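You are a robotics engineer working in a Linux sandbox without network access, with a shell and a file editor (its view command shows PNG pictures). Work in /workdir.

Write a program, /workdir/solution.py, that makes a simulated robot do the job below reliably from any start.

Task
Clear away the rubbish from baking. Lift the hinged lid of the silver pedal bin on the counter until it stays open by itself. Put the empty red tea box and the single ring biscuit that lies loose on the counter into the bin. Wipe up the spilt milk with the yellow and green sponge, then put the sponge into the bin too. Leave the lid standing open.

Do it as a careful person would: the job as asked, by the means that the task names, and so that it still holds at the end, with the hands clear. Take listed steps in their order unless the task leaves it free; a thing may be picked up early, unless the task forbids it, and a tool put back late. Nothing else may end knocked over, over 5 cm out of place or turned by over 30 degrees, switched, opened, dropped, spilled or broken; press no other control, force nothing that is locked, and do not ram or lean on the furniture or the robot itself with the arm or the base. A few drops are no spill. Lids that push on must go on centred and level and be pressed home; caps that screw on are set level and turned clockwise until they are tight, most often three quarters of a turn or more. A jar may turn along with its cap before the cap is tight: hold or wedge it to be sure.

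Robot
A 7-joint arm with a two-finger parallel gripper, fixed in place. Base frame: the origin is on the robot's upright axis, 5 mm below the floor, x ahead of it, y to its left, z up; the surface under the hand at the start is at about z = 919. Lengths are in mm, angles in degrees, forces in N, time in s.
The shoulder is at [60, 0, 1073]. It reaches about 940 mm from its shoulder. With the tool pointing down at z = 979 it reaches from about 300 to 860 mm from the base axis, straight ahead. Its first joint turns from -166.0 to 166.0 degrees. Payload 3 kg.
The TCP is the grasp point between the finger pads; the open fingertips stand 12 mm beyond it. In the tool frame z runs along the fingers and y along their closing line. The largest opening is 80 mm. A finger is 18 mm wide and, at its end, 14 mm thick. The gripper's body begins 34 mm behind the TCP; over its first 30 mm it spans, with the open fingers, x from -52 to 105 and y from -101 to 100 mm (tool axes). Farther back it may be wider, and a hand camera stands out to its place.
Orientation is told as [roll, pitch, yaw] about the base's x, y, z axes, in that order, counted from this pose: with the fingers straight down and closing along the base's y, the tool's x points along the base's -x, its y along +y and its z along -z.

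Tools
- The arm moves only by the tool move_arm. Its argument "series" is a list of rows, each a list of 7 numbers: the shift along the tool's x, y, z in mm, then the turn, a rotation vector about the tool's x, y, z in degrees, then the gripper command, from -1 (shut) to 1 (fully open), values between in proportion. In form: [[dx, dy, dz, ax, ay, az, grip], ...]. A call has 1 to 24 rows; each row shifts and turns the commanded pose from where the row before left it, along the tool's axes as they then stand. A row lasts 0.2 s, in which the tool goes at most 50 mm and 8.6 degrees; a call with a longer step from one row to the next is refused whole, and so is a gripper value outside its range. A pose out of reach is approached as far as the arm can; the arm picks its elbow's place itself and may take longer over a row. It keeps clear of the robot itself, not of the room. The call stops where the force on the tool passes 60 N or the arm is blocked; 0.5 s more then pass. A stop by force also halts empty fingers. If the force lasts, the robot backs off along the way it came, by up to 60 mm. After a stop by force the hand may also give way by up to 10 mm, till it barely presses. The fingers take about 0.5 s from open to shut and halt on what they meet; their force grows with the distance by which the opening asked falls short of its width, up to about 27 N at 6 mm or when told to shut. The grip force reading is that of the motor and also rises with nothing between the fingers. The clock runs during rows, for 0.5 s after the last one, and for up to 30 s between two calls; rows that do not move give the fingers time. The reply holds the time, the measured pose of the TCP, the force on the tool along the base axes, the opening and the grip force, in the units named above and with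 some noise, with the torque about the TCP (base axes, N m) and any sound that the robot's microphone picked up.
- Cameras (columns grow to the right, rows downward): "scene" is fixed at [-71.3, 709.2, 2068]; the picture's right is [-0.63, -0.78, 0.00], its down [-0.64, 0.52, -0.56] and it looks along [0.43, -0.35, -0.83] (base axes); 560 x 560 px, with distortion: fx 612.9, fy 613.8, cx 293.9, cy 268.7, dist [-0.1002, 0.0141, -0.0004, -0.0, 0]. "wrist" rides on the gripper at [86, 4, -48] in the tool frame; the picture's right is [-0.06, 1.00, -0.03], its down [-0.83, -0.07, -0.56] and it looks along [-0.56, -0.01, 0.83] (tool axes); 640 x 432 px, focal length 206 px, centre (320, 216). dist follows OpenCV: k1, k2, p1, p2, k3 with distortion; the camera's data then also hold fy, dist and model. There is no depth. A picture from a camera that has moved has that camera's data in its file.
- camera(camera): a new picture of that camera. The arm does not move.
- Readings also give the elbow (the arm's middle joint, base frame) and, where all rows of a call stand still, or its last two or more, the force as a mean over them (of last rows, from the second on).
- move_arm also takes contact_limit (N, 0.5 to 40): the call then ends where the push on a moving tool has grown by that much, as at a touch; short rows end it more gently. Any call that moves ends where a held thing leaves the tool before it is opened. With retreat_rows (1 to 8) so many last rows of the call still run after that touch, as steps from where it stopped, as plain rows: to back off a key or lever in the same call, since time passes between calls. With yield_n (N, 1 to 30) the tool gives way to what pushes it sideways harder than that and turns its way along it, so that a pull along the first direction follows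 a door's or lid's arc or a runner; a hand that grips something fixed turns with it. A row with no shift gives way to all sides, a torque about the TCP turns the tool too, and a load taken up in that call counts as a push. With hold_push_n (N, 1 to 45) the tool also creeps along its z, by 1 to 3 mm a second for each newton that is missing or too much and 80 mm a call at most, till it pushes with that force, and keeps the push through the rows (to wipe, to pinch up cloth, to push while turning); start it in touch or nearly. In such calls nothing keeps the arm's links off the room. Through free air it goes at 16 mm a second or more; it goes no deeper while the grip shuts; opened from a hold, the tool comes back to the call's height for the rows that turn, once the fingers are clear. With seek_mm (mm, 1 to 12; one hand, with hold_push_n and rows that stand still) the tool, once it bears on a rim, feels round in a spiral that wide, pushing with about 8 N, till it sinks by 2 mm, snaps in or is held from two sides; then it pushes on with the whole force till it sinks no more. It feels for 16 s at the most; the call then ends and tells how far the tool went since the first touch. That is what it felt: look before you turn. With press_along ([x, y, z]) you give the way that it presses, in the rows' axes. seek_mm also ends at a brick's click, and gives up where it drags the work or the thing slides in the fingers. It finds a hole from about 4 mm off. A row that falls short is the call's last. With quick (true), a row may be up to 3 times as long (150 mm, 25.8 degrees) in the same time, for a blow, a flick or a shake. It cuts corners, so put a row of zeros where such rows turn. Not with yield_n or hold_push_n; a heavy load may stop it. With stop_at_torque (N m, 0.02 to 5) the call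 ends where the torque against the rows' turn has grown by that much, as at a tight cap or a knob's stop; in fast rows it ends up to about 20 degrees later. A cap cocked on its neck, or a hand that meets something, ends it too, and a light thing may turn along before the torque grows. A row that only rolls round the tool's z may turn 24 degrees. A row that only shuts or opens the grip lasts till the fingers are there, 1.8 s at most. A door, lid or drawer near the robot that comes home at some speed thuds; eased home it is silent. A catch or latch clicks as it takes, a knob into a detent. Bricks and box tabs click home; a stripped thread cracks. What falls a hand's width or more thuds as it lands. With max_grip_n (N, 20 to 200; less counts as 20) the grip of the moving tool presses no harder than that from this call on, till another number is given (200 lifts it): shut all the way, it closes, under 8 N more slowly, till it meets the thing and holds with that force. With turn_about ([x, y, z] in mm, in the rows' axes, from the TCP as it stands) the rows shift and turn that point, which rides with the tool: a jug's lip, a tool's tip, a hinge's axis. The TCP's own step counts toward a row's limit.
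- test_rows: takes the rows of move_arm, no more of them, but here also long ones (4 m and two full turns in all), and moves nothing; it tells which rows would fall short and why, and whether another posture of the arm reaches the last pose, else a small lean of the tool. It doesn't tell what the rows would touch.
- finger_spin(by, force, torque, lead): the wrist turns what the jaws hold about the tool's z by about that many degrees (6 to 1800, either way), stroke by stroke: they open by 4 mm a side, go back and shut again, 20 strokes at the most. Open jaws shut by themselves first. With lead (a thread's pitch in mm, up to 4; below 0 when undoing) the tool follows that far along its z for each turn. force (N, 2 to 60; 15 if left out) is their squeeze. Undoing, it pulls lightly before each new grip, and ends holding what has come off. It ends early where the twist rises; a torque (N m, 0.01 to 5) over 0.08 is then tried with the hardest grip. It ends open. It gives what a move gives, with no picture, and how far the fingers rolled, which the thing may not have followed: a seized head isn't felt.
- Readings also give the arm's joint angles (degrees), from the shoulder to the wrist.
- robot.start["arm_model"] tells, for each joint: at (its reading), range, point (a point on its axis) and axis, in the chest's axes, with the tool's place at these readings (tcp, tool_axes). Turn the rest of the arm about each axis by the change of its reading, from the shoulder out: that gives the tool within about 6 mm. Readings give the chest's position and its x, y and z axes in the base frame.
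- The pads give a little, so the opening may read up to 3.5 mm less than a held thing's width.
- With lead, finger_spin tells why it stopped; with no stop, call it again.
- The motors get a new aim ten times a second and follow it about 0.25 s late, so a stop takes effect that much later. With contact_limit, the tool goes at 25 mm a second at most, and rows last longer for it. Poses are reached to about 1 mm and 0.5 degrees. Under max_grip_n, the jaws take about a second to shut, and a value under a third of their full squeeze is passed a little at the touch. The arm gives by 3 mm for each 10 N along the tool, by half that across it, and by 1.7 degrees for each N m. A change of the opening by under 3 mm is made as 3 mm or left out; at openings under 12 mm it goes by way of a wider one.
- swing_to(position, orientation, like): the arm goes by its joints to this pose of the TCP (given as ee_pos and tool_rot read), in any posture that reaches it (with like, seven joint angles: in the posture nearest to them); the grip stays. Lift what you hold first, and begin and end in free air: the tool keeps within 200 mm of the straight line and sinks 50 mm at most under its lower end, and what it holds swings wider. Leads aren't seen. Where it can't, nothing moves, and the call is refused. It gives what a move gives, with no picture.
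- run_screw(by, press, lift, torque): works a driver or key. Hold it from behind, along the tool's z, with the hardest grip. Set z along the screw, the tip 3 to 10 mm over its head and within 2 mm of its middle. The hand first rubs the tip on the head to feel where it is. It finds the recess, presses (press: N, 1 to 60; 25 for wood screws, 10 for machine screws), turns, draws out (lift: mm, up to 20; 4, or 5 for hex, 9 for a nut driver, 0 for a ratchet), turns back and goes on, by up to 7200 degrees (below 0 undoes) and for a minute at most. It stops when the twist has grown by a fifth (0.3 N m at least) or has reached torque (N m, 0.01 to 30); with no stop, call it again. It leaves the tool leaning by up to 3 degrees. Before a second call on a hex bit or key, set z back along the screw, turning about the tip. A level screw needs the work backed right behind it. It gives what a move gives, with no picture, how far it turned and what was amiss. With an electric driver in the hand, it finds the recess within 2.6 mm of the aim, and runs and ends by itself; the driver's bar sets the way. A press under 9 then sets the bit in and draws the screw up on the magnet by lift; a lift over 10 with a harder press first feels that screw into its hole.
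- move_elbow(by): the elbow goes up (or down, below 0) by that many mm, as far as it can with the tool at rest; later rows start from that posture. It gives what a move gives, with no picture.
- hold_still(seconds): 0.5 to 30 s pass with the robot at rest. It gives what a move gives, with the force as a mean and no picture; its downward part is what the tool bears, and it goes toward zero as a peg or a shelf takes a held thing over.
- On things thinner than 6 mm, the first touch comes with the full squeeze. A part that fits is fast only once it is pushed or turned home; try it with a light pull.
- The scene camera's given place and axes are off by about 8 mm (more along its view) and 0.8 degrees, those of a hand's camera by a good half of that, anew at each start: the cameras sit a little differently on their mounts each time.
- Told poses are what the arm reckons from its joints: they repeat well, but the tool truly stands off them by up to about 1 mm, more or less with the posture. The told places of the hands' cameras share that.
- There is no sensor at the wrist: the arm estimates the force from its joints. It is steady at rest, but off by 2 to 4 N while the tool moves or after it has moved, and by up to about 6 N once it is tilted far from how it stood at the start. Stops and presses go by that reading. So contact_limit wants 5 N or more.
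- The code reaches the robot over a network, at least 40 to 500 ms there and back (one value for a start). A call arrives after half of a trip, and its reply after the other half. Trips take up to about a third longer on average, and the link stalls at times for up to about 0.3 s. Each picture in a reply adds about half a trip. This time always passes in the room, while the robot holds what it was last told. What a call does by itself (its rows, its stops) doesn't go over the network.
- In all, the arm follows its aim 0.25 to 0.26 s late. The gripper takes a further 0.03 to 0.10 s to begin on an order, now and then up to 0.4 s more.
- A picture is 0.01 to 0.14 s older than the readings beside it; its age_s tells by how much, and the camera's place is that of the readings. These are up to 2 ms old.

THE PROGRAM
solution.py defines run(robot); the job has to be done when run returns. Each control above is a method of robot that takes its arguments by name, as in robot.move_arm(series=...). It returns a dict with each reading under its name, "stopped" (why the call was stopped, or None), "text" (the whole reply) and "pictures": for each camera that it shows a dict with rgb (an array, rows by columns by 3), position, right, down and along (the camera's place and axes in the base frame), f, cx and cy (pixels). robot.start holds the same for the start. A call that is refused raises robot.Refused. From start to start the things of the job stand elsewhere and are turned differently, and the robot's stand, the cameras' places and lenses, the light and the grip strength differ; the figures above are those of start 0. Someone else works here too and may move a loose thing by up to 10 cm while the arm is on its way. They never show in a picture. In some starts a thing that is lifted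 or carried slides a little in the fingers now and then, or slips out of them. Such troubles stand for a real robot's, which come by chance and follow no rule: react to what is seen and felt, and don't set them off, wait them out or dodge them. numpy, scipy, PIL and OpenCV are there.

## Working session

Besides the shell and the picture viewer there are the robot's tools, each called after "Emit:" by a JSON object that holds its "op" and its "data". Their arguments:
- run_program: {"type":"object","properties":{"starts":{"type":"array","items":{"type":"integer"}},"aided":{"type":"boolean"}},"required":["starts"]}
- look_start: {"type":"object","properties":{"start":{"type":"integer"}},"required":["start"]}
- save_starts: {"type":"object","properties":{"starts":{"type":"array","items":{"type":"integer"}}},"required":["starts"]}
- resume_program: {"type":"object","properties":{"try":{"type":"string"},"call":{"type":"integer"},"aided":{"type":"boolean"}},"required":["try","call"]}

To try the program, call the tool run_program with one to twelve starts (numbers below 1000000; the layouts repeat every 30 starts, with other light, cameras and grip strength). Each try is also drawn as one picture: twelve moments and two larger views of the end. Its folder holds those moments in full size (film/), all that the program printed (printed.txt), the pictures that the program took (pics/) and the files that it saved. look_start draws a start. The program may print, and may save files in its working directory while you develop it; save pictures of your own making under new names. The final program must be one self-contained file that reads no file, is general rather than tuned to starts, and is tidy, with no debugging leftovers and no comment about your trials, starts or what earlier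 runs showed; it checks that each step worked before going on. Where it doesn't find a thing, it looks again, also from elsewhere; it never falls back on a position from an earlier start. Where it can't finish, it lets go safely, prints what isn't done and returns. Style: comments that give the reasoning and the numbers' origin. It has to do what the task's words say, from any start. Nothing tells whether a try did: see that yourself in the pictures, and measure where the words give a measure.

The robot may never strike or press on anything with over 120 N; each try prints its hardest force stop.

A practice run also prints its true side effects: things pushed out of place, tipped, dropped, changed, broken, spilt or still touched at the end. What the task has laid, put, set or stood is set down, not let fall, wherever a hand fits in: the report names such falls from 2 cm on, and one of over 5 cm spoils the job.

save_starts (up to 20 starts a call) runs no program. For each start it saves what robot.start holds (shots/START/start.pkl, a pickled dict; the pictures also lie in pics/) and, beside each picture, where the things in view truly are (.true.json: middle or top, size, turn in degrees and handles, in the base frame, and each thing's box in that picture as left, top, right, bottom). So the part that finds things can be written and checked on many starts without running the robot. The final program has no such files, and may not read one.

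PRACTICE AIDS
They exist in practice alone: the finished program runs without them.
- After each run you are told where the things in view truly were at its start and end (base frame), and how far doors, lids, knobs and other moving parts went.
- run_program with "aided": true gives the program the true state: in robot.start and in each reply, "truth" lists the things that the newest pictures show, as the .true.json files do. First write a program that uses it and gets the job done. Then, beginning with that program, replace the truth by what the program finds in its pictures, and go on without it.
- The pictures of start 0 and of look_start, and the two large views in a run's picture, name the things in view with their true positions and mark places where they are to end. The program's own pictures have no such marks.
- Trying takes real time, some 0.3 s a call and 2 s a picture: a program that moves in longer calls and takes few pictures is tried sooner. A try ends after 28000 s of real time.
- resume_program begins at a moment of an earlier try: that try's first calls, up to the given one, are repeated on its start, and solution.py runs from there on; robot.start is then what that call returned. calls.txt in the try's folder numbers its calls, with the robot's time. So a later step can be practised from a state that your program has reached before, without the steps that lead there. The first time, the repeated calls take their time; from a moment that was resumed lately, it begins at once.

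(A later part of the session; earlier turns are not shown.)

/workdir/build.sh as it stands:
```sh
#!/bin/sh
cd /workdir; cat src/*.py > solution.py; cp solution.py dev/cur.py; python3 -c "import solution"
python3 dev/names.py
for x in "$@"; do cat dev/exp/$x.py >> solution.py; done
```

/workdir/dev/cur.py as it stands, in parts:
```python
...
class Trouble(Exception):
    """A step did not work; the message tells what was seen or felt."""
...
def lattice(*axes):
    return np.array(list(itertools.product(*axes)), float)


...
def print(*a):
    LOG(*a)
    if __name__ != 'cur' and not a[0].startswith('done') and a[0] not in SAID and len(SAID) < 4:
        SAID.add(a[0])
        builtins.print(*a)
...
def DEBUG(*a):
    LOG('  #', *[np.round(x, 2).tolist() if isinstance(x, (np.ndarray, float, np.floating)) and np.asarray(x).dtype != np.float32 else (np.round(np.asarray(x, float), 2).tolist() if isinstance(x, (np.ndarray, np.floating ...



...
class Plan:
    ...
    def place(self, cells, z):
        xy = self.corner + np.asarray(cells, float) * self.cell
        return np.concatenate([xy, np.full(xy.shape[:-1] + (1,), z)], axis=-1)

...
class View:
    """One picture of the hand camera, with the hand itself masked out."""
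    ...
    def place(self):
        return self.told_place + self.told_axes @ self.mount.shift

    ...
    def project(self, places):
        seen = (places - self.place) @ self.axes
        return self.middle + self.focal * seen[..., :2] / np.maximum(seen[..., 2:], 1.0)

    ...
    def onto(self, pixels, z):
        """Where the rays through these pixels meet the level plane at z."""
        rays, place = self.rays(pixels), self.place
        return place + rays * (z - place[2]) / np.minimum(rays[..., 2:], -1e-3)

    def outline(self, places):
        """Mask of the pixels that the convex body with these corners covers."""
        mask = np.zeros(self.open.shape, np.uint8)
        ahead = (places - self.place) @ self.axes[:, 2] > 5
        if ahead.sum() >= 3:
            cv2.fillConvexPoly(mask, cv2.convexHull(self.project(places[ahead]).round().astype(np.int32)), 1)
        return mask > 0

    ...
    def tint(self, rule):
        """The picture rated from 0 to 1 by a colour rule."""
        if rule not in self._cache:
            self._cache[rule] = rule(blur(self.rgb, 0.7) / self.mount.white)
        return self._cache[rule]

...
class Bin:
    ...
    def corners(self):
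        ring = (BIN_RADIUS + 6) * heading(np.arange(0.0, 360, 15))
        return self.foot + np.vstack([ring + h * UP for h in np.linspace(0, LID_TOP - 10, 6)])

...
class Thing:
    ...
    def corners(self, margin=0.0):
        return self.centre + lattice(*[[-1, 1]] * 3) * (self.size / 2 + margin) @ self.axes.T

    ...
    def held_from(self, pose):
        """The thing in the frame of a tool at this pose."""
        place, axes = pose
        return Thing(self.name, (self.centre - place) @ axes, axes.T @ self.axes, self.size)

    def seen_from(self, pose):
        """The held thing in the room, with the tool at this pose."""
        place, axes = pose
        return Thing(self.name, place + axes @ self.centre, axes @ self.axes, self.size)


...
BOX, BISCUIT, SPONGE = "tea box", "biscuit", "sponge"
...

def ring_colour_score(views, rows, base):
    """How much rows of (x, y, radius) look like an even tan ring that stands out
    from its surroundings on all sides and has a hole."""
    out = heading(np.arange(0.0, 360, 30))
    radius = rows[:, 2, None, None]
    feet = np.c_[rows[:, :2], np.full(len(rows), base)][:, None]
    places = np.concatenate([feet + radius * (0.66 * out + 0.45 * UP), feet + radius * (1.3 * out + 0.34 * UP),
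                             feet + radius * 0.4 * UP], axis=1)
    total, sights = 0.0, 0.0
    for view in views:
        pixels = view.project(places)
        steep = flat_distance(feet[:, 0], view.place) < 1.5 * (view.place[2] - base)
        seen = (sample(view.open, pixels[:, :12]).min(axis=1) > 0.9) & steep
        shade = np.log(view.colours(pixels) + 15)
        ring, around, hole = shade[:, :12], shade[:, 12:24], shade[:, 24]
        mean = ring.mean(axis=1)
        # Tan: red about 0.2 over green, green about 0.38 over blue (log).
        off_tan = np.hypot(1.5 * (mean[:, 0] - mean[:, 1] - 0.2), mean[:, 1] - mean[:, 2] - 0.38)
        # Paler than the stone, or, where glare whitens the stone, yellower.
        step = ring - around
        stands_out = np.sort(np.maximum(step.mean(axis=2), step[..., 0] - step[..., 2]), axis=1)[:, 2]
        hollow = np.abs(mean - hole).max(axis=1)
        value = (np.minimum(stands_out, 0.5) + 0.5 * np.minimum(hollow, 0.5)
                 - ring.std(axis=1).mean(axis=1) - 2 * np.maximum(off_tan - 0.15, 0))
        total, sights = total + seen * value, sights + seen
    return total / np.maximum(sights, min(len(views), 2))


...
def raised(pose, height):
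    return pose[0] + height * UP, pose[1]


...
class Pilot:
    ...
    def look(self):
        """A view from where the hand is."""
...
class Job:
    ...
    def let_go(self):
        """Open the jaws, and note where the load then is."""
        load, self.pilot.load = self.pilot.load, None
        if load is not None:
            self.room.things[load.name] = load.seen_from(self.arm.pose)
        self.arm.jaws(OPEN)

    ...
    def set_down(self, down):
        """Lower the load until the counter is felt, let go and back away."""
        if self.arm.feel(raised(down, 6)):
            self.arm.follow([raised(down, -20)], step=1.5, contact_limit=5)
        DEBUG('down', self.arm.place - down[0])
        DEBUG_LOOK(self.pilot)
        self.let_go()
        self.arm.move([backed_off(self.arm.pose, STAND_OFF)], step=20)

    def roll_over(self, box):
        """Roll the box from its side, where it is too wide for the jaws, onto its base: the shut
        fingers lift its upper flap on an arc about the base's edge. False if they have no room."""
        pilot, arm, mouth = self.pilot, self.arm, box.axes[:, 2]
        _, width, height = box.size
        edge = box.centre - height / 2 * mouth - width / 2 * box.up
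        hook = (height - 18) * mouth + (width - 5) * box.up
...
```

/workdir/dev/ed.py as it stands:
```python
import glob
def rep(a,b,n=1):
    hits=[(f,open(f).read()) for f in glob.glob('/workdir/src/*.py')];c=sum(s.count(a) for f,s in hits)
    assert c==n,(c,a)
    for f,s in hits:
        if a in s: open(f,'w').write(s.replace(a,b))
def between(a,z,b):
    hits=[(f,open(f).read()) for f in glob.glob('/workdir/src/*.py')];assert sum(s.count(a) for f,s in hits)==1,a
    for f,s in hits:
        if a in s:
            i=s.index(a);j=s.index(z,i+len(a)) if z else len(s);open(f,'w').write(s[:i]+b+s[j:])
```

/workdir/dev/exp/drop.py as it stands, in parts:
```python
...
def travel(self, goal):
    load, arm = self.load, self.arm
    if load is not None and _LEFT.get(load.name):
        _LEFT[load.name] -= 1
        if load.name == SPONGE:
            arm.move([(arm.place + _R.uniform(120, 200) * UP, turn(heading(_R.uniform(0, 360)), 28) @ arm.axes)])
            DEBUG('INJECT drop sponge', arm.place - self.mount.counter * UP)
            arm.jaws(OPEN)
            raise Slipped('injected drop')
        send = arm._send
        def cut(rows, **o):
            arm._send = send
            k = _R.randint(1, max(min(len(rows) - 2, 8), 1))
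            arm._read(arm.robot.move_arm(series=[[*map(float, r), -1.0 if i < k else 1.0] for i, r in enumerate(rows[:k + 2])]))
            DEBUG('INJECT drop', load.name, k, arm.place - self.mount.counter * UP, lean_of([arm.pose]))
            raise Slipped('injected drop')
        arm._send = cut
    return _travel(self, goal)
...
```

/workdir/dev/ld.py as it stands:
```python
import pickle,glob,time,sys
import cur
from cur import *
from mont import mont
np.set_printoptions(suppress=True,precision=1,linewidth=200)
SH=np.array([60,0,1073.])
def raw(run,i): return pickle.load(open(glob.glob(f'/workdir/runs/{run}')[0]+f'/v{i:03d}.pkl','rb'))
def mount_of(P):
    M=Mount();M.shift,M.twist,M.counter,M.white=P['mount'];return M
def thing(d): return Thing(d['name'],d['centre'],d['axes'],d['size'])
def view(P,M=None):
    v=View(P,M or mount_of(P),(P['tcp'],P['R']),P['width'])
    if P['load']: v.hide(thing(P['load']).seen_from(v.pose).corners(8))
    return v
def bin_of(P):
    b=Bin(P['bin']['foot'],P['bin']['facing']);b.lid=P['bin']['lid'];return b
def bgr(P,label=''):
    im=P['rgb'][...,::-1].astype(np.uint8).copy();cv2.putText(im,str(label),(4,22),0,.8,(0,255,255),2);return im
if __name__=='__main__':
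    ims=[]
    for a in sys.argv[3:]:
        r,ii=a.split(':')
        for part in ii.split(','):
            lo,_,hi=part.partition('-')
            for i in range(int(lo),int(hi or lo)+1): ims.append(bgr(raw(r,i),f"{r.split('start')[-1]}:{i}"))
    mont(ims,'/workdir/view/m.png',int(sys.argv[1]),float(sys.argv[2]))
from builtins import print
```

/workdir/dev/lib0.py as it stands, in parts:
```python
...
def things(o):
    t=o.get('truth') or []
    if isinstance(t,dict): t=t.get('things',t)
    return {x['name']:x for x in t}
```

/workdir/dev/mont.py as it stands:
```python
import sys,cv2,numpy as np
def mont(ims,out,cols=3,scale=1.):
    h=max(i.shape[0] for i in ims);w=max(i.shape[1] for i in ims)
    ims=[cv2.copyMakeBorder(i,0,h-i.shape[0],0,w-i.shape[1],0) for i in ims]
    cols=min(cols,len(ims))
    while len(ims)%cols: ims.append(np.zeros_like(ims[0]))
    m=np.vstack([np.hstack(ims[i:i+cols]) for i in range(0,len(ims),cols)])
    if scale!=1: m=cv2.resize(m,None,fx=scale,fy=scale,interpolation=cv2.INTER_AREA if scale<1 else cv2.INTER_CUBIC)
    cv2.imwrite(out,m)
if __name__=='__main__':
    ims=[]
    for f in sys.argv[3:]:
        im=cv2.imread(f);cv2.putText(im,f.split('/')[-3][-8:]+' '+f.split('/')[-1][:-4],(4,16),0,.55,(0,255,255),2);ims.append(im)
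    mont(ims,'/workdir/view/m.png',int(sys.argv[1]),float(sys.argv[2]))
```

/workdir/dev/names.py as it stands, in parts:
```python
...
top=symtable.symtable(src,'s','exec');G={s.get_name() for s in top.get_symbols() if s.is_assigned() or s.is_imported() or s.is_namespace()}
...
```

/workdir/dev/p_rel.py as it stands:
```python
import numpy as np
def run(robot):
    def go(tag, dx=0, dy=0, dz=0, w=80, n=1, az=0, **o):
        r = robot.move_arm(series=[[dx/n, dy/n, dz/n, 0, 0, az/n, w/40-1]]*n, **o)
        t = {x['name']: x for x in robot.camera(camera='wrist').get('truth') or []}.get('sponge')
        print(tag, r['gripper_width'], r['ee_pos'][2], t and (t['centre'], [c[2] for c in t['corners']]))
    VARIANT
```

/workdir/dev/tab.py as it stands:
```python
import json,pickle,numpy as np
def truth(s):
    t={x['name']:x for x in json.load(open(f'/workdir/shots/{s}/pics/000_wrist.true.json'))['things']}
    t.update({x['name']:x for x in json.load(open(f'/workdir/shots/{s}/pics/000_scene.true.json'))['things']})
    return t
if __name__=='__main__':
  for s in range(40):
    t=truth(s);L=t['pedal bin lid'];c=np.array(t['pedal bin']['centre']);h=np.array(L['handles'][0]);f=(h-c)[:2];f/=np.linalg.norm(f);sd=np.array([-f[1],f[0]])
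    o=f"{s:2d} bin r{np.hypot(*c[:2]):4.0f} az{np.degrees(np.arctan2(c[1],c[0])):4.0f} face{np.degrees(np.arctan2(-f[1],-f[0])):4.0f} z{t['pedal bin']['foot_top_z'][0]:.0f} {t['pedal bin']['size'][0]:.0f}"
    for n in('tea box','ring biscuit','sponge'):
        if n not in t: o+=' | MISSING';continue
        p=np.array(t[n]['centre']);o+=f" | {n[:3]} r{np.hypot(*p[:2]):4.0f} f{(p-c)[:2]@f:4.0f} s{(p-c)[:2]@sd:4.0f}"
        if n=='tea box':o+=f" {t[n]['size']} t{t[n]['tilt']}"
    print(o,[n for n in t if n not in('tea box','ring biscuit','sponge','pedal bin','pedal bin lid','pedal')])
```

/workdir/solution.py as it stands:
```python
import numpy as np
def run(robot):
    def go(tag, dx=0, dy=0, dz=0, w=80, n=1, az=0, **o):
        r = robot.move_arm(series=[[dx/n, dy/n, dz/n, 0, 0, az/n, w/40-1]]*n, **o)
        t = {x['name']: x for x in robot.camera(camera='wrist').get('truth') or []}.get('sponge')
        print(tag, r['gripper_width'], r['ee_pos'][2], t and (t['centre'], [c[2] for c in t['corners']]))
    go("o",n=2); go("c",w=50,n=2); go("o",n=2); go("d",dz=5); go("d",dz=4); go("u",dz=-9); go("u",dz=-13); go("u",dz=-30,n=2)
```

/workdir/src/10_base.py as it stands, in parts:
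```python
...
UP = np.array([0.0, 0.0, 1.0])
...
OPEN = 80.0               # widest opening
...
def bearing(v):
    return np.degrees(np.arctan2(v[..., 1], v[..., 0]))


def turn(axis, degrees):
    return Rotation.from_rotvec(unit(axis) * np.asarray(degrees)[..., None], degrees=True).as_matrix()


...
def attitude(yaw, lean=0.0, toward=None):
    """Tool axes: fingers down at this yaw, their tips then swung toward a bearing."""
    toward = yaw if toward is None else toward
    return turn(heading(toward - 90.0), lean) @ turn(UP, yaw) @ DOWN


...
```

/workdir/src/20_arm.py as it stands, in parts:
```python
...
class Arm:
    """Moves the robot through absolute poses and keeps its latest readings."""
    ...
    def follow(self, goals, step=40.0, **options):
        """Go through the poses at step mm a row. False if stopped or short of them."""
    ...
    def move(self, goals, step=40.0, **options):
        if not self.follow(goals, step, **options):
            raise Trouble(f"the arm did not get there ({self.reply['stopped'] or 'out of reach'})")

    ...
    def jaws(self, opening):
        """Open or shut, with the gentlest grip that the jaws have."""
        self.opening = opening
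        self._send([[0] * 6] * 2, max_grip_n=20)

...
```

Emit:
{"op": "resume_program", "data": {"try": "043_start103", "call": 136, "aided": true}}

```text
start 103: the program ran to its end; ended at 363 s after 16 calls; force stops 0; side effects: sponge was dropped, not set down; sponge was let fall 14 cm into its place; picture: runs/046_start103/film.png
truly, at the start (base frame, mm): pedal bin lid middle [453.0, 468.0, 1270.0], turned to -0.0 degrees (shut 0.0, open 94.0); ring biscuit middle [457.0, 229.0, 913.0], turned -139.0 degrees; pedal bin middle [454.0, 468.0, 1079.0], turned -55.0 degrees; tea box middle [681.0, 124.0, 946.0], turned 21.0 degrees; sponge middle [742.0, -15.0, 923.0]
truly, at the end (base frame, mm): pedal bin lid middle [568.0, 549.0, 1382.0], turned to 90.2 degrees (shut 0.0, open 94.0); ring biscuit middle [461.0, 478.0, 1074.0], turned -137.0 degrees; pedal bin middle [454.0, 468.0, 1079.0], turned -55.0 degrees; tea box middle [457.0, 470.0, 999.0], turned 101.0 degrees; sponge middle [475.0, 395.0, 963.0]; pedal middle [331.0, 382.0, 946.0], turned to -0.0 degrees (shut 0.0, open 6.0); flour ramekin middle [480.0, 672.0, 930.0], turned -67.0 degrees; kitchen scale tare button middle [315.0, 672.0, 926.0], slid to -0.0 (shut 0.0, open 2.0); glass mixing bowl middle [791.0, 341.0, 957.0], turned -101.0 degrees; small prep bowl middle [790.0, 336.0, 952.0], turned -101.0 degrees; kitchen scale middle [288.0, 771.0, 916.0], turned -17.0 degrees; deep prep bowl middle [790.0, 335.0, 947.0], turned -101.0 degrees
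truly, parts that move: pedal bin lid turns from 0 (shut) to 94 (open) degrees: -0 at the start, -0 to 90.2 on the way, 90.2 at the end; pedal turns from 0 (shut) to 6 (open) degrees: -0 at the start, -0 to -0 on the way, -0 at the end; kitchen scale tare button slides from 0 (shut) to 2 (open) mm: -0 at the start, -0 to -0 on the way, -0 at the end; dial turns from 0 (shut) to 355 (open) degrees: 0 at the start, 0 to 0 on the way, 0 at the end
o 79.6 1110.1 ([470.0, 478.0, 1100.0], [1090.0, 1107.0, 1110.0, 1092.0])
c 50.7 1110.3 ([466.0, 481.0, 1099.0], [1090.0, 1106.0, 1109.0, 1092.0])
o 79.7 1110.3 ([472.0, 480.0, 1100.0], [1090.0, 1106.0, 1110.0, 1093.0])
d 79.7 1104.8 ([473.0, 480.0, 1098.0], [1085.0, 1107.0, 1110.0, 1088.0])
d 79.7 1100.6 ([473.0, 479.0, 1097.0], [1107.0, 1109.0, 1085.0, 1084.0])
u 79.7 1110.0 ([472.0, 481.0, 1100.0], [1089.0, 1106.0, 1110.0, 1093.0])
u 79.7 1122.9 ([474.0, 483.0, 1105.0], [1103.0, 1109.0, 1107.0, 1101.0])
u 79.7 1152.9 ([476.0, 392.0, 964.0], [947.0, 945.0, 982.0, 981.0])
```

```bash
cd /workdir && sed -n 106,130p runs/043_start103/calls.txt | tr '\n' ';'; sed 's/VARIANT/go("h",w=0); go("o",n=2); go("u",dz=-13); go("u",dz=-13)/' dev/p_rel.py > solution.py
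```

```text
106 271.3 s camera;107 272.6 s move_arm;108 275.5 s move_arm;109 278.8 s move_arm;110 279.4 s camera;111 282.6 s move_arm;112 283.0 s camera;113 284.5 s move_arm;114 288.2 s move_arm;115 292.6 s move_arm;116 293.9 s move_arm;117 297.9 s move_arm;118 300.2 s move_arm;119 305.7 s move_arm;120 311.2 s move_arm;121 314.6 s move_arm;122 315.9 s move_arm;123 319.6 s move_arm;124 320.0 s camera;125 324.4 s move_arm;126 324.8 s camera;127 329.4 s move_arm;128 329.8 s camera;129 336.0 s move_arm;130 336.5 s camera;
```

Emit:
{"op": "resume_program", "data": {"try": "043_start103", "call": 115, "aided": true}}

```text
start 103: the program ran to its end; ended at 298 s after 8 calls; force stops 0; side effects: sponge was laid on the spill, not wiped over it; the hand isn't clear of sponge; picture: runs/047_start103/film.png
truly, at the start (base frame, mm): pedal bin lid middle [453.0, 468.0, 1270.0], turned to -0.0 degrees (shut 0.0, open 94.0); ring biscuit middle [457.0, 229.0, 913.0], turned -139.0 degrees; pedal bin middle [454.0, 468.0, 1079.0], turned -55.0 degrees; tea box middle [681.0, 124.0, 946.0], turned 21.0 degrees; sponge middle [742.0, -15.0, 923.0]
truly, at the end (base frame, mm): pedal bin lid middle [568.0, 549.0, 1382.0], turned to 90.2 degrees (shut 0.0, open 94.0); ring biscuit middle [460.0, 479.0, 1074.0], turned -135.0 degrees; pedal bin middle [454.0, 468.0, 1079.0], turned -55.0 degrees; tea box middle [457.0, 470.0, 999.0], turned 91.0 degrees; sponge middle [741.0, -13.0, 923.0]; deep prep bowl middle [790.0, 335.0, 947.0], turned -101.0 degrees; small prep bowl middle [790.0, 336.0, 952.0], turned -101.0 degrees; glass mixing bowl middle [791.0, 341.0, 957.0], turned -101.0 degrees
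truly, parts that move: pedal bin lid turns from 0 (shut) to 94 (open) degrees: -0 at the start, -0 to 90.2 on the way, 90.2 at the end; pedal turns from 0 (shut) to 6 (open) degrees: -0 at the start, -0 to -0 on the way, -0 at the end; kitchen scale tare button slides from 0 (shut) to 2 (open) mm: -0 at the start, -0 to -0 on the way, -0 at the end; dial turns from 0 (shut) to 355 (open) degrees: 0 at the start, 0 to 0 on the way, 0 at the end
h 25.7 928.2 ([741.0, -14.0, 923.0], [936.0, 911.0, 917.0, 910.0])
o 79.7 927.1 ([741.0, -13.0, 923.0], [924.0, 936.0, 924.0, 910.0])
u 79.7 940.2 ([741.0, -13.0, 923.0], [924.0, 936.0, 924.0, 910.0])
u 79.7 953.6 ([741.0, -13.0, 923.0], [924.0, 936.0, 924.0, 936.0])
```

```bash
cd /workdir && cat > dev/p_snag.py <<'EOF'


def run(robot):
    import os
    rng = np.random.default_rng(int.from_bytes(os.urandom(4), 'little'))
    arm = Arm(robot); z0 = 907.0; home = np.array([640., 30, z0])
    def sponge():
        return {x['name']: x for x in robot.camera(camera='wrist').get('truth') or []}.get('sponge')
    def log(*a):
        with open('log.txt', 'a') as f: print(*a, file=f)
    arm.jaws(OPEN); arm.move([(arm.place + 70 * UP, arm.axes)])
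    tally = {}
    for i in range(CYCLES):
        variant = VARIANTS[i % len(VARIANTS)]; w, dz, push = variant[:3]
        t = sponge()
        if t is None:
            arm.move([(arm.place + 100 * UP, arm.axes)]); t = sponge()
        c = np.array(t['corners']); e = np.roll(c, 1, 0) - c; e[:, 2] = 0
        a, b = e[0] - e[2], e[1] - e[3]; L = a if np.linalg.norm(a) > np.linalg.norm(b) else b
        if abs(t['centre'][2] - z0 - 16) > 4: log('not flat', t); break
        yaw = (bearing(L) + 90) % 180 - 90 + rng.normal(0, 1.5)
        off = rng.normal(0, 1.5, 3) * [1, 1, 0.5] + [variant[3] if len(variant) > 3 else 0, 0, 0]
        grip = np.array([*t['centre'][:2], z0 + 20.5 + dz]) + turn(UP, yaw) @ off
        arm.move([(grip + 50 * UP, attitude(yaw)), (grip, attitude(yaw))], step=20)
        arm.jaws(w); w0, f0 = arm.width, arm.reply['grasp_force']
        y2 = rng.uniform(-40, 40); R = turn(UP, y2); A = attitude(y2); h = home + (grip[2] - z0) * UP
        way = [(h + R @ [x, y, 0], A) for k, y in enumerate((-36, -12, 12, 36)) for x in (-70, 70)[::(-1) ** k]]
        arm.move([(grip + 30 * UP, arm.axes), (way[0][0] + 30 * UP, A), (way[0][0] + 8 * UP, A), way[0]], step=20)
        try:
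            ok = arm.follow(way[1:], step=12, hold_push_n=push)
        except Slipped:
            ok = 'slipped'
        sink = arm.place[2] - grip[2]
        arm.move([(arm.place + 60 * UP, A), (h + 100 * UP, attitude(y2 + 30, 25)), (h + 100 * UP, attitude(y2 - 30, -15)), (h + 30 * UP, A), (h + 5 * UP, A), (h + 5 * UP, A)], step=40)
        held = sponge(); w1 = arm.width; rel = (np.array(held['centre']) - arm.place) @ R
        arm.jaws(OPEN); arm.move([(arm.place + 13 * UP, A)], step=18)
        t = sponge(); d = (np.array(t['centre']) - held['centre']) @ R
        stuck = t['centre'][2] > z0 + 18.5
        tally.setdefault(variant, []).append(stuck)
        log(i, variant, off.round(1), ok, 'w', w0, f0, w1, 'sink', round(sink, 1), 'rel', rel.round(0), 'moved', d.round(0), t['centre'][2] - z0, 'STUCK' * int(stuck))
        arm.move([(arm.place + 60 * UP, A)], step=18)
    print({k: (int(sum(v)), len(v)) for k, v in tally.items()})
EOF
mk(){ (cat src/10_base.py src/20_arm.py | grep -v DEBUG; echo "CYCLES=$1; VARIANTS=$2"; cat dev/p_snag.py) > solution.py; python3 -c "import solution"; }; mk 60 '[(0,0,5),(0,0,5),(38,0,5)]'
```

```text
(no output)
```

Emit:
{"op": "resume_program", "data": {"try": "043_start103", "call": 115, "aided": true}}

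```text
start 103: the program crashed; ended at 463 s after 70 calls; force stops 0; side effects: sponge is still touched; picture: runs/048_start103/film.png
truly, at the start (base frame, mm): pedal bin lid middle [453.0, 468.0, 1270.0], turned to -0.0 degrees (shut 0.0, open 94.0); ring biscuit middle [457.0, 229.0, 913.0], turned -139.0 degrees; pedal bin middle [454.0, 468.0, 1079.0], turned -55.0 degrees; tea box middle [681.0, 124.0, 946.0], turned 21.0 degrees; sponge middle [742.0, -15.0, 923.0]
truly, at the end (base frame, mm): pedal bin lid middle [568.0, 549.0, 1382.0], turned to 90.2 degrees (shut 0.0, open 94.0); ring biscuit middle [460.0, 479.0, 1074.0], turned -135.0 degrees; pedal bin middle [454.0, 468.0, 1079.0], turned -55.0 degrees; tea box middle [457.0, 470.0, 999.0], turned 91.0 degrees; sponge middle [638.0, 28.0, 923.0]; deep prep bowl middle [790.0, 335.0, 947.0], turned -101.0 degrees; small prep bowl middle [790.0, 336.0, 952.0], turned -101.0 degrees; glass mixing bowl middle [791.0, 341.0, 957.0], turned -101.0 degrees
truly, parts that move: pedal bin lid turns from 0 (shut) to 94 (open) degrees: -0 at the start, -0 to 90.2 on the way, 90.2 at the end; pedal turns from 0 (shut) to 6 (open) degrees: -0 at the start, -0 to -0 on the way, -0 at the end
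Traceback (most recent call last):
  File "solution.py", line 338, in run
    arm.jaws(w); w0, f0 = arm.width, arm.reply['grasp_force']
    ~~~~~~~~^^^
  File "solution.py", line 305, in jaws
    self._send([[0] * 6] * 2, max_grip_n=20)
    ~~~~~~~~~~^^^^^^^^^^^^^^^^^^^^^^^^^^^^^^
  File "solution.py", line 272, in _send
    raise Slipped("it slipped out of the fingers")
<run_path>.Slipped: it slipped out of the fingers
```

```bash
cd /workdir && cat runs/048_start103/log.txt; tail -5 runs/048_start103/calls.txt
```

```text
0 (0, 0, 5) [-1.7 -0.7  0.2] True w 28.5 13.1 24.7 sink -2.0 rel [ 0.  0. -7.] moved [ 0.  0. -1.] 16.0 
1 (0, 0, 5) [ 1.4 -3.7  0.1] True w 28.3 12.3 24.6 sink -3.0 rel [-2.  0. -4.] moved [ 1. -0. -2.] 16.0 
2 (38, 0, 5) [-1.1  0.8  0.3] True w 38.7 7.7 38.7 sink -3.2 rel [ 1.  0. -5.] moved [ 0.  0. -2.] 16.0 
3 (0, 0, 5) [-0.4 -0.7  1.4] True w 28.5 12.7 24.7 sink -2.0 rel [ 1.  0. -8.] moved [-1. -0. -1.] 16.0 
4 (0, 0, 5) [ 0.  -0.5 -0.5] True w 28.5 12.6 24.7 sink -3.1 rel [ 0. -0. -3.] moved [-1. -0. -4.] 16.0 
181 455.4 s camera
182 457.0 s move_arm
183 457.2 s camera
184 459.1 s move_arm
185 462.8 s move_arm
```

```bash
cd /workdir && python3 - <<'EOF'
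s=open('dev/p_snag.py').read()
s=s.replace("    arm.jaws(OPEN); arm.move([(arm.place + 70","""    send = arm._send
    def tolerant(rows, **o):
        try: send(rows, **o)
        except Slipped:
            log('   LEFT', arm.reply['time'], arm.opening, arm.width, arm.reply['grasp_force'], arm.place, arm.reply['stopped'], len(rows), o); arm.reply['stopped'] = None
    arm._send = tolerant
    arm.move = arm.follow
    arm.jaws(OPEN); arm.move([(arm.place + 70""")
open('dev/p_snag.py','w').write(s)
EOF
cat > mk.sh <<'EOF'
#!/bin/bash
(cat src/10_base.py src/20_arm.py | grep -v DEBUG; echo "CYCLES=$1; VARIANTS=$2"; cat dev/p_snag.py) > solution.py; python3 -c "import solution"
EOF
chmod +x mk.sh; bash mk.sh 60 '[(0,0,5),(0,0,5),(38,0,5)]'
```

```text
(no output)
```

Emit:
{"op": "resume_program", "data": {"try": "043_start103", "call": 115, "aided": true}}

```text
start 103: the program ran to its end; ended at 2218 s after 780 calls; force stops 0; side effects: none; picture: runs/049_start103/film.png
truly, at the start (base frame, mm): pedal bin lid middle [453.0, 468.0, 1270.0], turned to -0.0 degrees (shut 0.0, open 94.0); ring biscuit middle [457.0, 229.0, 913.0], turned -139.0 degrees; pedal bin middle [454.0, 468.0, 1079.0], turned -55.0 degrees; tea box middle [681.0, 124.0, 946.0], turned 21.0 degrees; sponge middle [742.0, -15.0, 923.0]
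truly, at the end (base frame, mm): pedal bin lid middle [568.0, 549.0, 1382.0], turned to 90.2 degrees (shut 0.0, open 94.0); ring biscuit middle [460.0, 479.0, 1074.0], turned -135.0 degrees; pedal bin middle [454.0, 468.0, 1079.0], turned -55.0 degrees; tea box middle [457.0, 470.0, 999.0], turned 91.0 degrees; sponge middle [635.0, 32.0, 923.0]; small prep bowl middle [790.0, 336.0, 952.0], turned -101.0 degrees; deep prep bowl middle [790.0, 335.0, 947.0], turned -101.0 degrees; glass mixing bowl middle [791.0, 341.0, 957.0], turned -101.0 degrees
truly, parts that move: pedal bin lid turns from 0 (shut) to 94 (open) degrees: -0 at the start, -0 to 90.2 on the way, 90.2 at the end; pedal turns from 0 (shut) to 6 (open) degrees: -0 at the start, -0 to -0 on the way, -0 at the end
{(0, 0, 5): (0, 40), (38, 0, 5): (0, 20)}
```

```bash
cd /workdir && cut -c1-130 runs/049_start103/log.txt
```

```text
0 (0, 0, 5) [ 1.4 -0.9 -0.2] True w 27.3 14.0 24.6 sink -1.7 rel [-2.  0. -6.] moved [ 0.  0. -1.] 16.0 
1 (0, 0, 5) [ 1.   0.8 -1.2] True w 27.4 13.7 24.7 sink -1.9 rel [-0. -0. -4.] moved [ 0.  0. -1.] 16.0 
2 (38, 0, 5) [0.9 0.6 1. ] True w 38.6 8.0 38.6 sink -3.6 rel [-1. -0. -7.] moved [ 0.  0. -1.] 16.0 
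3 (0, 0, 5) [ 0.5 -1.1 -0.2] True w 28.5 12.6 24.7 sink -2.9 rel [-1.  0. -5.] moved [ 0.  0. -2.] 16.0 
4 (0, 0, 5) [-1.4 -1.  -0.8] True w 28.3 12.7 24.4 sink -1.8 rel [ 1. -0. -4.] moved [-1.  1. -2.] 16.0 
5 (38, 0, 5) [-0.4 -0.4  0.5] True w 38.7 7.7 38.7 sink -4.6 rel [ 0.  0. -5.] moved [ 0.  0. -3.] 16.0 
6 (0, 0, 5) [0.9 0.8 0.6] True w 27.4 13.9 24.7 sink -1.9 rel [-1. -0. -6.] moved [ 0.  0. -1.] 16.0 
7 (0, 0, 5) [0.1 1.3 0.5] True w 28.3 12.6 24.6 sink -3.2 rel [ 2. -0. -6.] moved [-2. -0. -2.] 16.0 
8 (38, 0, 5) [-0.8 -1.7 -0.2] True w 38.6 8.0 38.6 sink -3.5 rel [ 1.  0. -5.] moved [ 0.  0. -1.] 16.0 
9 (0, 0, 5) [ 1.  -0.7 -1.4] True w 28.3 12.4 24.6 sink -2.1 rel [-1.  0. -3.] moved [ 0.  0. -2.] 16.0 
10 (0, 0, 5) [4.2 1.3 1. ] True w 28.6 12.6 24.7 sink -2.1 rel [-5.  0. -7.] moved [ 1.  0. -1.] 16.0 
11 (38, 0, 5) [0.2 2.4 0.6] True w 38.9 7.7 38.7 sink -4.4 rel [-0.  1. -6.] moved [-1. -0. -2.] 16.0 
12 (0, 0, 5) [-0.4  0.9  0.4] True w 28.3 13.5 24.7 sink -2.3 rel [-0. -0. -5.] moved [ 0.  0. -2.] 16.0 
13 (0, 0, 5) [-2.9  0.8  1. ] True w 28.5 13.0 24.7 sink -2.2 rel [ 2. -0. -7.] moved [-1.  0. -1.] 16.0 
14 (38, 0, 5) [-0.8 -1.2  0.4] True w 38.7 7.7 38.7 sink -4.6 rel [-0.  0. -4.] moved [ 0.  0. -3.] 16.0 
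15 (0, 0, 5) [-0.6 -0.6 -0.3] True w 28.3 13.4 24.7 sink -1.8 rel [ 0. -0. -5.] moved [-1.  0. -2.] 16.0 
16 (0, 0, 5) [-1.6 -0.5  0. ] True w 25.9 15.3 24.4 sink -2.1 rel [ 1.  0. -6.] moved [-1. -0. -2.] 16.0 
17 (38, 0, 5) [1.1 1.1 0.6] True w 38.7 8.1 38.4 sink -3.5 rel [-0.  1. -6.] moved [ 0.  0. -2.] 16.0 
18 (0, 0, 5) [ 3.2 -2.1  1.6] True w 28.5 13.0 24.6 sink -2.0 rel [-4. -0. -8.] moved [ 1.  1. -1.] 16.0 
19 (0, 0, 5) [2.  1.1 0.5] True w 27.6 14.0 24.8 sink -1.9 rel [-2.  0. -6.] moved [ 1.  1. -1.] 16.0 
   LEFT 948.4 38 39.1 7.4 [638.7  26.3 926.7] stopped in row 2: the held thing left the tool; the commanded pose is now the measur
20 (38, 0, 5) [-1.2 -2.2 -1.2] True w 39.1 7.4 39.6 sink -3.4 rel [ 2. -0. -4.] moved [-1.  0. -2.] 16.0 
21 (0, 0, 5) [-3.9  0.3 -1.2] True w 28.3 13.3 24.6 sink -4.2 rel [ 4.  0. -2.] moved [-2.  0. -4.] 16.0 
22 (0, 0, 5) [-2.2  1.7  0.8] True w 28.5 13.0 24.7 sink -2.5 rel [ 2. -0. -7.] moved [ 0.  0. -1.] 16.0 
23 (38, 0, 5) [-0.9 -0.9 -0.2] True w 38.6 7.4 38.6 sink -5.0 rel [ 1.  1. -4.] moved [-1. -1. -3.] 16.0 
24 (0, 0, 5) [-0.1  1.1  0.2] True w 28.5 13.0 24.7 sink -2.3 rel [-0. -0. -6.] moved [ 0.  0. -1.] 16.0 
25 (0, 0, 5) [ 0.4 -2.9  0.4] True w 28.6 12.7 24.7 sink -3.0 rel [-1. -0. -5.] moved [ 0.  0. -2.] 16.0 
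26 (38, 0, 5) [-1.2 -0.6 -0.6] True w 38.9 7.4 38.9 sink -4.9 rel [ 0.  0. -3.] moved [ 0.  0. -2.] 16.0 
27 (0, 0, 5) [ 1.   2.1 -1.2] True w 28.3 12.5 24.6 sink -2.4 rel [-2.  0. -3.] moved [ 0.  0. -1.] 16.0 
28 (0, 0, 5) [-1.9 -1.  -0.8] True w 27.2 13.4 24.4 sink -2.3 rel [ 2. -0. -4.] moved [-1.  0. -2.] 16.0 
   LEFT 1242.3 38 39.1 7.9 [670.  -12.  923.6] stopped in row 11: the held thing left the tool; the commanded pose is now the meas
29 (38, 0, 5) [ 2.2 -2.4 -0.1] False w 38.5 7.8 39.1 sink -3.8 rel [-2.  0. -4.] moved [ 2. -1. -6.] 16.0 
30 (0, 0, 5) [-1.4  2.4  0.2] True w 27.0 14.0 24.4 sink -3.0 rel [ 2.  0. -5.] moved [-1.  0. -3.] 16.0 
31 (0, 0, 5) [-0.8  1.  -0.2] True w 28.5 13.5 24.7 sink -1.4 rel [-0.  0. -6.] moved [ 0.  0. -1.] 16.0 
   LEFT 1322.8 38 39.1 7.7 [639.   32.4 929. ] stopped in row 2: the held thing left the tool; the commanded pose is now the measu
32 (38, 0, 5) [-0.3  2.3  1.1] True w 39.1 7.7 39.3 sink -3.6 rel [ 0. -0. -6.] moved [ 0.  0. -2.] 16.0 
33 (0, 0, 5) [-0.8 -1.   1.8] True w 28.3 12.2 24.6 sink -2.2 rel [ 0.  0. -7.] moved [ 0.  0. -2.] 16.0 
34 (0, 0, 5) [ 0.5 -2.6  0.3] True w 28.5 12.6 24.7 sink -2.5 rel [-1. -0. -6.] moved [ 0.  0. -1.] 16.0 
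35 (38, 0, 5) [ 4.4  2.  -0.4] True w 38.9 7.8 38.9 sink -4.5 rel [-5.  0. -4.] moved [ 1. -1. -2.] 16.0 
36 (0, 0, 5) [ 3.6  0.5 -0.5] True w 27.6 13.5 24.8 sink -2.1 rel [-4. -0. -5.] moved [ 1. -1. -2.] 16.0 
37 (0, 0, 5) [1.2 1.  0.8] True w 26.0 15.5 24.4 sink -2.4 rel [-0. -0. -6.] moved [-1.  0. -3.] 16.0 
38 (38, 0, 5) [1.4 1.1 0.2] True w 38.7 7.8 38.6 sink -3.7 rel [-1.  0. -6.] moved [ 0.  0. -1.] 16.0 
39 (0, 0, 5) [-1.4  0.5 -1.6] True w 27.2 13.6 24.4 sink -2.0 rel [ 2.  0. -2.] moved [-1. -0. -3.] 16.0 
40 (0, 0, 5) [-0.6 -0.   0.2] True w 28.5 12.6 24.7 sink -1.7 rel [ 1.  0. -7.] moved [ 0.  0. -1.] 16.0 
41 (38, 0, 5) [ 2.7 -1.9 -0.8] True w 38.4 7.6 38.4 sink -4.3 rel [-3.  0. -4.] moved [ 1. -1. -2.] 16.0 
42 (0, 0, 5) [-1.6 -0.6 -0.5] True w 28.3 13.0 24.4 sink -2.2 rel [ 1.  0. -5.] moved [ 0.  0. -1.] 16.0 
43 (0, 0, 5) [1.4 1.3 0.2] True w 28.3 13.2 24.7 sink -2.6 rel [-1.  0. -5.] moved [ 0.  0. -2.] 16.0 
44 (38, 0, 5) [ 0.7 -0.3  0.4] True w 38.4 7.9 38.4 sink -3.8 rel [-0. -0. -5.] moved [ 0.  0. -2.] 16.0 
45 (0, 0, 5) [-2.8 -2.1  1.1] True w 28.5 12.9 24.7 sink -2.2 rel [ 2.  0. -7.] moved [-1. -1. -1.] 16.0 
46 (0, 0, 5) [-1.6  0.9  0.9] True w 28.6 13.2 24.7 sink -2.7 rel [ 3.  0. -6.] moved [ 0.  0. -2.] 16.0 
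47 (38, 0, 5) [-1.1 -0.6 -1.3] True w 38.6 7.7 38.6 sink -3.7 rel [ 1. -1. -3.] moved [-0.  1. -2.] 16.0 
48 (0, 0, 5) [ 0.9  0.6 -0.6] True w 28.3 12.7 24.7 sink -2.4 rel [-1.  0. -4.] moved [ 0.  0. -1.] 16.0 
49 (0, 0, 5) [-1.7 -0.9 -1. ] True w 28.3 12.6 24.4 sink -2.7 rel [ 2.  0. -4.] moved [-1. -1. -2.] 16.0 
50 (38, 0, 5) [ 0.1 -0.9  1.3] True w 38.7 8.0 38.6 sink -4.2 rel [ 0.  0. -6.] moved [-1. -0. -2.] 16.0 
51 (0, 0, 5) [-2.6  0.2  0.1] True w 28.3 13.4 24.6 sink -1.4 rel [ 3.  1. -6.] moved [-2. -1. -1.] 16.0 
52 (0, 0, 5) [-0.9  1.2  0.1] True w 27.4 14.9 24.7 sink -2.4 rel [ 1. -0. -5.] moved [ 0.  0. -2.] 16.0 
   LEFT 2001.7 38 39.1 7.2 [627.8  21.7 958.3] stopped in row 4: the held thing left the tool; the commanded pose is now the measu
53 (38, 0, 5) [ 3.  -1.6  1.2] True w 38.6 8.2 39.1 sink -5.3 rel [-3.  0. -7.] moved [-1.  0. -1.] 16.0 
54 (0, 0, 5) [1.1 1.5 1.1] True w 28.5 13.4 24.7 sink -2.0 rel [-0.  0. -7.] moved [-1. -0. -1.] 16.0 
55 (0, 0, 5) [ 0.6 -0.8  0.9] True w 28.5 12.9 24.7 sink -2.5 rel [-1. -0. -6.] moved [ 0.  0. -1.] 16.0 
56 (38, 0, 5) [ 0.7 -0.3 -0.7] True w 38.6 7.5 38.6 sink -4.3 rel [-1.  0. -4.] moved [-1. -0. -2.] 16.0 
57 (0, 0, 5) [ 1.4 -0.2 -0.3] True w 27.2 13.9 24.6 sink -2.8 rel [-1.  0. -5.] moved [ 1. -0. -2.] 16.0 
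58 (0, 0, 5) [-2.1 -2.   0.6] True w 28.3 13.1 24.6 sink -1.8 rel [ 1.  1. -7.] moved [ 0.  0. -1.] 16.0 
   LEFT 2192.4 38 36.4 8.7 [642.7  34.2 928. ] stopped in row 2: the held thing left the tool; the commanded pose is now the measu
59 (38, 0, 5) [2.6 3.  0.1] True w 36.4 8.7 39.1 sink -4.0 rel [-3.  0. -6.] moved [ 0.  0. -1.] 16.0 
```

```bash
cd /workdir/dev && cat > /tmp/e4.py <<'EOF'
from ed import *
rep('''def ring_colour_score(''','''def sponge_clings(view, sponge):
    """Whether the sponge that was just let go has gone along with one of the opening
    fingers. It then lies about 8 mm off their middle; if free, it stays within 2."""
    place, axes = view.pose
    rows, columns = np.nonzero(np.maximum(view.tint(greenness), view.tint(yellowness))
                               * view.outline(sponge.corners(12)) > 0.5)
    if len(rows) < 0.5 * view.outline(sponge.corners()).sum():
        return False   # it is no longer between the fingers
    aside = (view.onto(np.c_[columns, rows], sponge.top[2]) - place) @ axes[:, 1]
    DEBUG('aside', aside.mean(), len(rows) / view.outline(sponge.corners()).sum())
    return abs(aside.mean()) > 4.5


def ring_colour_score(''')
rep('''            self.let_go()
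            self.binned.add(name)
''','''            self.let_go()
            # The rising finger would tip a clinging sponge off the pile. It is taken out again
            # instead; on the counter it comes loose without falling.
            if name == SPONGE and sponge_clings(pilot.look(), self.room.things[name]):
                arm.jaws(0)
                pilot.load = self.room.things.pop(name).held_from(arm.pose)
                raise Trouble("the sponge clings to a finger")
            self.binned.add(name)
''')
EOF
PYTHONPATH=. python3 /tmp/e4.py && cd .. && ./build.sh && cd dev && cat ../runs/045_start103/pics/169_wrist.json | head -c 900; ls ../runs/046_start103/pics | tail -18 | tr '\n' ' '
```

```text
{"position": [410.0, 401.2, 1157.9], "right": [-0.8116, 0.5841, 0.008], "down": [0.5009, 0.6889, 0.524], "along": [0.3006, 0.4292, -0.8517], "f": 187.6, "cx": 320.0, "cy": 216.0, "age_s": 0.019}166_wrist.json 166_wrist.png 168_wrist.json 168_wrist.png 170_wrist.json 170_wrist.png 172_wrist.json 172_wrist.png 174_wrist.json 174_wrist.png 176_wrist.json 176_wrist.png 178_wrist.json 178_wrist.png 180_wrist.json 180_wrist.png 182_wrist.json 182_wrist.png 
```

```bash
cd /workdir/dev && cat > t34.py <<'EOF'
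from fake import *
import json
P=raw('043_start103',40);M=mount_of(P);load=thing(P['load'])
C=np.array([P['right'],P['down'],P['along']]).T;Rc=P['R'].T@C;pc=P['R'].T@(np.array(P['position'])-P['tcp'])
def test(f,up=0):
    d=json.load(open(f[:-3]+'json'));d['rgb']=cv2.imread(f)[...,::-1]
    R=Rotation.from_matrix(np.array([d['right'],d['down'],d['along']]).T@Rc.T).as_matrix();pose=(d['position']-R@pc,R)
    with contextlib.redirect_stdout(io.StringIO()) as o: r=sponge_clings(View(d,M,pose,80),load.seen_from(raised(pose,-up)))
    return r,o.getvalue().strip()
for f in ['045_start103/pics/169','046_start103/pics/168','046_start103/pics/172','045_start103/pics/167']: print(f,test(f'/workdir/runs/{f}_wrist.png'))
print(test(sorted(glob.glob('/workdir/runs/047_start103/pics/*wrist.png'))[-3]))
F=sorted(glob.glob('/workdir/runs/049_start103/pics/*wrist.png'),key=lambda x:int(x.split('/')[-1].split('_')[0]));print(len(F))
print([test(f,15)[1][8:] for f in F[::-3][:60]])
EOF
python3 t34.py
```

```text
045_start103/pics/169 (np.False_, '# aside -1.7 0.65')
046_start103/pics/168 (np.False_, '# aside -1.55 0.62')
046_start103/pics/172 (np.False_, '# aside -0.77 0.54')
045_start103/pics/167 (np.False_, '# aside 2.61 0.63')
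(np.True_, '# aside 8.31 1.0')
180
['2.57 1.09', '5.01 1.05', '5.56 1.12', '2.86 1.08', '4.05 1.06', '3.41 1.06', '5.01 1.12', '4.87 1.07', '4.31 1.04', '3.61 1.04', '4.81 1.12', '3.34 1.09', '3.0 1.07', '5.28 1.12', '4.18 1.07', '3.89 1.15', '4.45 1.09', '3.44 1.05', '5.78 1.2', '5.73 1.13', '3.19 1.14', '3.79 1.12', '4.93 1.07', '2.41 1.09', '2.51 1.11', '3.51 1.06', '4.15 1.04', '3.69 1.11', '3.6 1.06', '6.24 1.16', '3.93 1.03', '5.72 1.14', '3.7 1.12', '3.99 1.08', '4.62 1.06', '5.78 1.15', '3.59 1.08', '3.82 1.05', '4.3 1.07', '5.1 1.14', '4.96 1.18', '3.51 1.1', '5.2 1.07', '3.04 1.03', '4.39 1.08', '3.31 1.07', '6.17 1.12', '3.55 1.07', '3.51 1.08', '3.09 1.11', '3.22 1.14', '4.33 1.06', '4.65 1.08', '3.48 1.11', '5.46 1.1', '3.74 1.09', '2.84 1.13', '3.18 1.08', '4.24 1.12', '5.61 1.19']
```

```bash
cd /workdir/dev && cat >> t34.py <<'EOF'
ims=[]
for f in ['045_start103/pics/167','045_start103/pics/169','046_start103/pics/172']:
    f=f'/workdir/runs/{f}_wrist.png'
    d=json.load(open(f[:-3]+'json'));d['rgb']=cv2.imread(f)[...,::-1]
    R=Rotation.from_matrix(np.array([d['right'],d['down'],d['along']]).T@Rc.T).as_matrix();pose=(d['position']-R@pc,R)
    v=View(d,M,pose,80);s=load.seen_from(pose);im=cv2.imread(f)
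    m=np.dstack([v.outline(s.corners())*80,v.tint(greenness)*255,v.tint(yellowness)*255]).astype(np.uint8)
    for p in v.project(np.vstack([s.corners(),pose[0]+lattice([0],[-40,0,40],[0])@R.T])): cv2.circle(im,tuple(p.astype(int)),3,(255,255,0),-1)
    ims+=[im[150:,100:540],m[150:,100:540]]
print(M.white,M.shift,M.twist,pc,load.centre,load.size)
mont(ims,'/workdir/view/m.png',2,1.2)
EOF
python3 t34.py | tail -1
```

```text
[1.1 1.  1. ] [ 6.7 -0.9 -8.7] [-0.   0.2  0.5] [ 91.6   0.9 -47.9] [0. 0. 4.] [89.6 60.  34.4]
```

View /workdir/view/m.png

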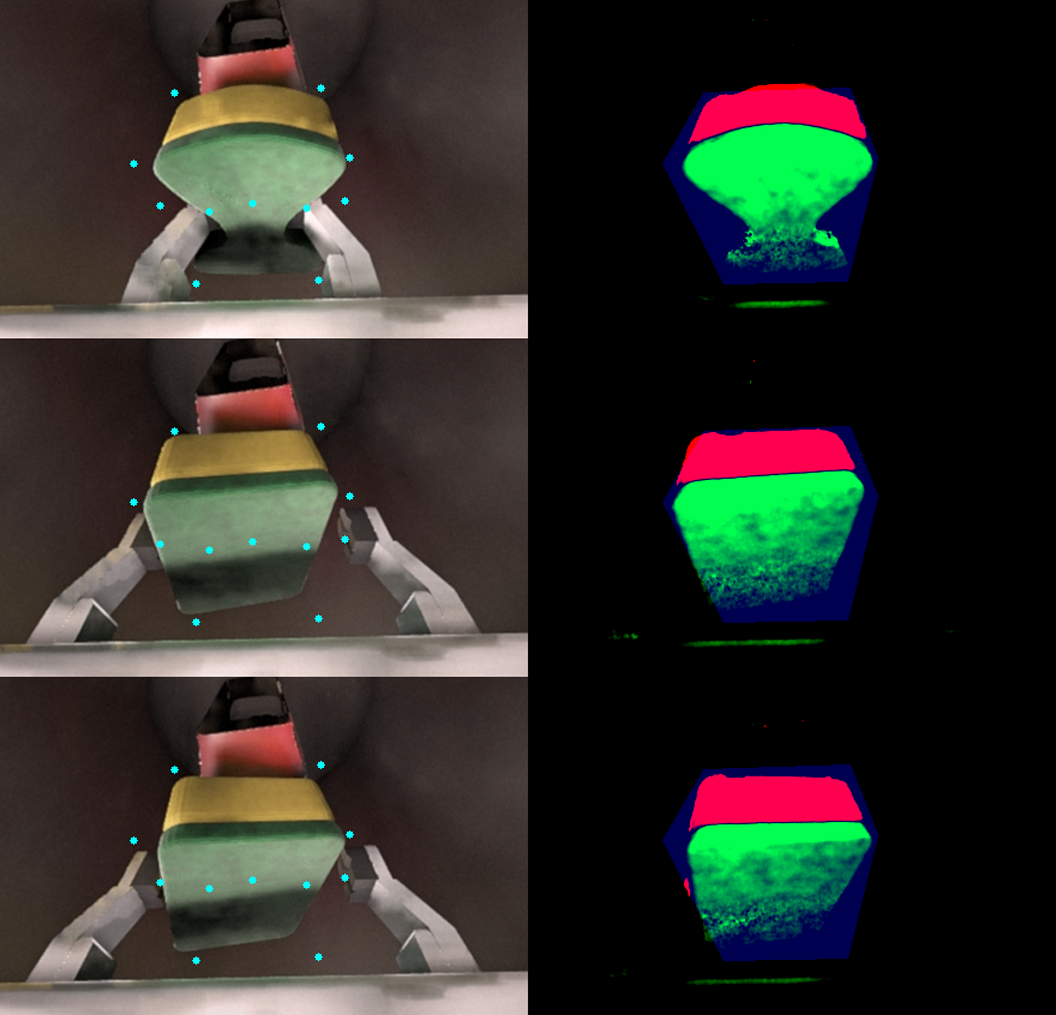

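```bash
cd /workdir && sed 's/VARIANT/k=dict(n=2,max_grip_n=20); go("o",w=69,**k); go("o",**k); go("c",w=0,**k); go("o",w=69,**k); go("o",**k); go("c",w=0,n=2,max_grip_n=200); go("o",w=69,**k); go("o",**k); go("u",dz=-13)/' dev/p_rel.py > solution.py
```

```text
(no output)
```

Emit:
{"op": "resume_program", "data": {"try": "043_start103", "call": 136, "aided": true}}

```text
start 103: the program ran to its end; ended at 371 s after 18 calls; force stops 0; side effects: the hand isn't clear of sponge; picture: runs/050_start103/film.png
truly, at the start (base frame, mm): pedal bin lid middle [453.0, 468.0, 1270.0], turned to -0.0 degrees (shut 0.0, open 94.0); ring biscuit middle [457.0, 229.0, 913.0], turned -139.0 degrees; pedal bin middle [454.0, 468.0, 1079.0], turned -55.0 degrees; tea box middle [681.0, 124.0, 946.0], turned 21.0 degrees; sponge middle [742.0, -15.0, 923.0]
truly, at the end (base frame, mm): pedal bin lid middle [568.0, 549.0, 1382.0], turned to 90.2 degrees (shut 0.0, open 94.0); pedal bin middle [454.0, 468.0, 1079.0], turned -55.0 degrees; tea box middle [457.0, 470.0, 999.0], turned 146.0 degrees; sponge middle [469.0, 480.0, 1097.0]; pedal middle [331.0, 382.0, 946.0], turned to -0.0 degrees (shut 0.0, open 6.0); flour ramekin middle [480.0, 672.0, 930.0], turned -67.0 degrees; kitchen scale tare button middle [315.0, 672.0, 926.0], slid to -0.0 (shut 0.0, open 2.0); glass mixing bowl middle [791.0, 341.0, 957.0], turned -101.0 degrees; small prep bowl middle [790.0, 336.0, 952.0], turned -101.0 degrees; kitchen scale middle [288.0, 771.0, 916.0], turned -17.0 degrees; deep prep bowl middle [790.0, 335.0, 947.0], turned -101.0 degrees; dial middle [567.0, 871.0, 954.0], turned to 0.0 degrees (shut 0.0, open 355.0)
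truly, parts that move: pedal bin lid turns from 0 (shut) to 94 (open) degrees: -0 at the start, -0 to 90.2 on the way, 90.2 at the end; pedal turns from 0 (shut) to 6 (open) degrees: -0 at the start, -0 to -0 on the way, -0 at the end; kitchen scale tare button slides from 0 (shut) to 2 (open) mm: -0 at the start, -0 to -0 on the way, -0 at the end; dial turns from 0 (shut) to 355 (open) degrees: 0 at the start, 0 to 0 on the way, 0 at the end
o 69.2 1109.9 ([466.0, 480.0, 1100.0], [1089.0, 1106.0, 1110.0, 1093.0])
o 80.0 1109.8 ([471.0, 478.0, 1100.0], [1090.0, 1107.0, 1110.0, 1093.0])
c 26.5 1110.3 ([465.0, 482.0, 1099.0], [1090.0, 1107.0, 1091.0, 1092.0])
o 69.2 1109.7 ([467.0, 482.0, 1100.0], [1089.0, 1106.0, 1110.0, 1093.0])
o 80.0 1109.7 ([472.0, 480.0, 1100.0], [1089.0, 1106.0, 1110.0, 1093.0])
c 13.4 1112.2 ([466.0, 484.0, 1099.0], [1095.0, 1103.0, 1085.0, 1094.0])
o 68.6 1116.6 ([469.0, 481.0, 1097.0], [1084.0, 1109.0, 1109.0, 1085.0])
o 79.6 1116.6 ([469.0, 480.0, 1097.0], [1109.0, 1109.0, 1110.0, 1110.0])
u 79.6 1123.3 ([469.0, 480.0, 1097.0], [1109.0, 1109.0, 1098.0, 1110.0])
```

```bash
cd /workdir/dev; python3 -c "
import cv2,glob
from mont import mont
f=sorted(glob.glob('/workdir/runs/050_start103/pics/*wrist.png'));print([x[-13:-10] for x in f[-9:]])
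mont([cv2.imread(x)[150:432,130:510] for x in f[-9:]],'/workdir/view/m.png',3,1.1)"
```

```text
['167', '169', '172', '174', '176', '178', '180', '182', '184']
```

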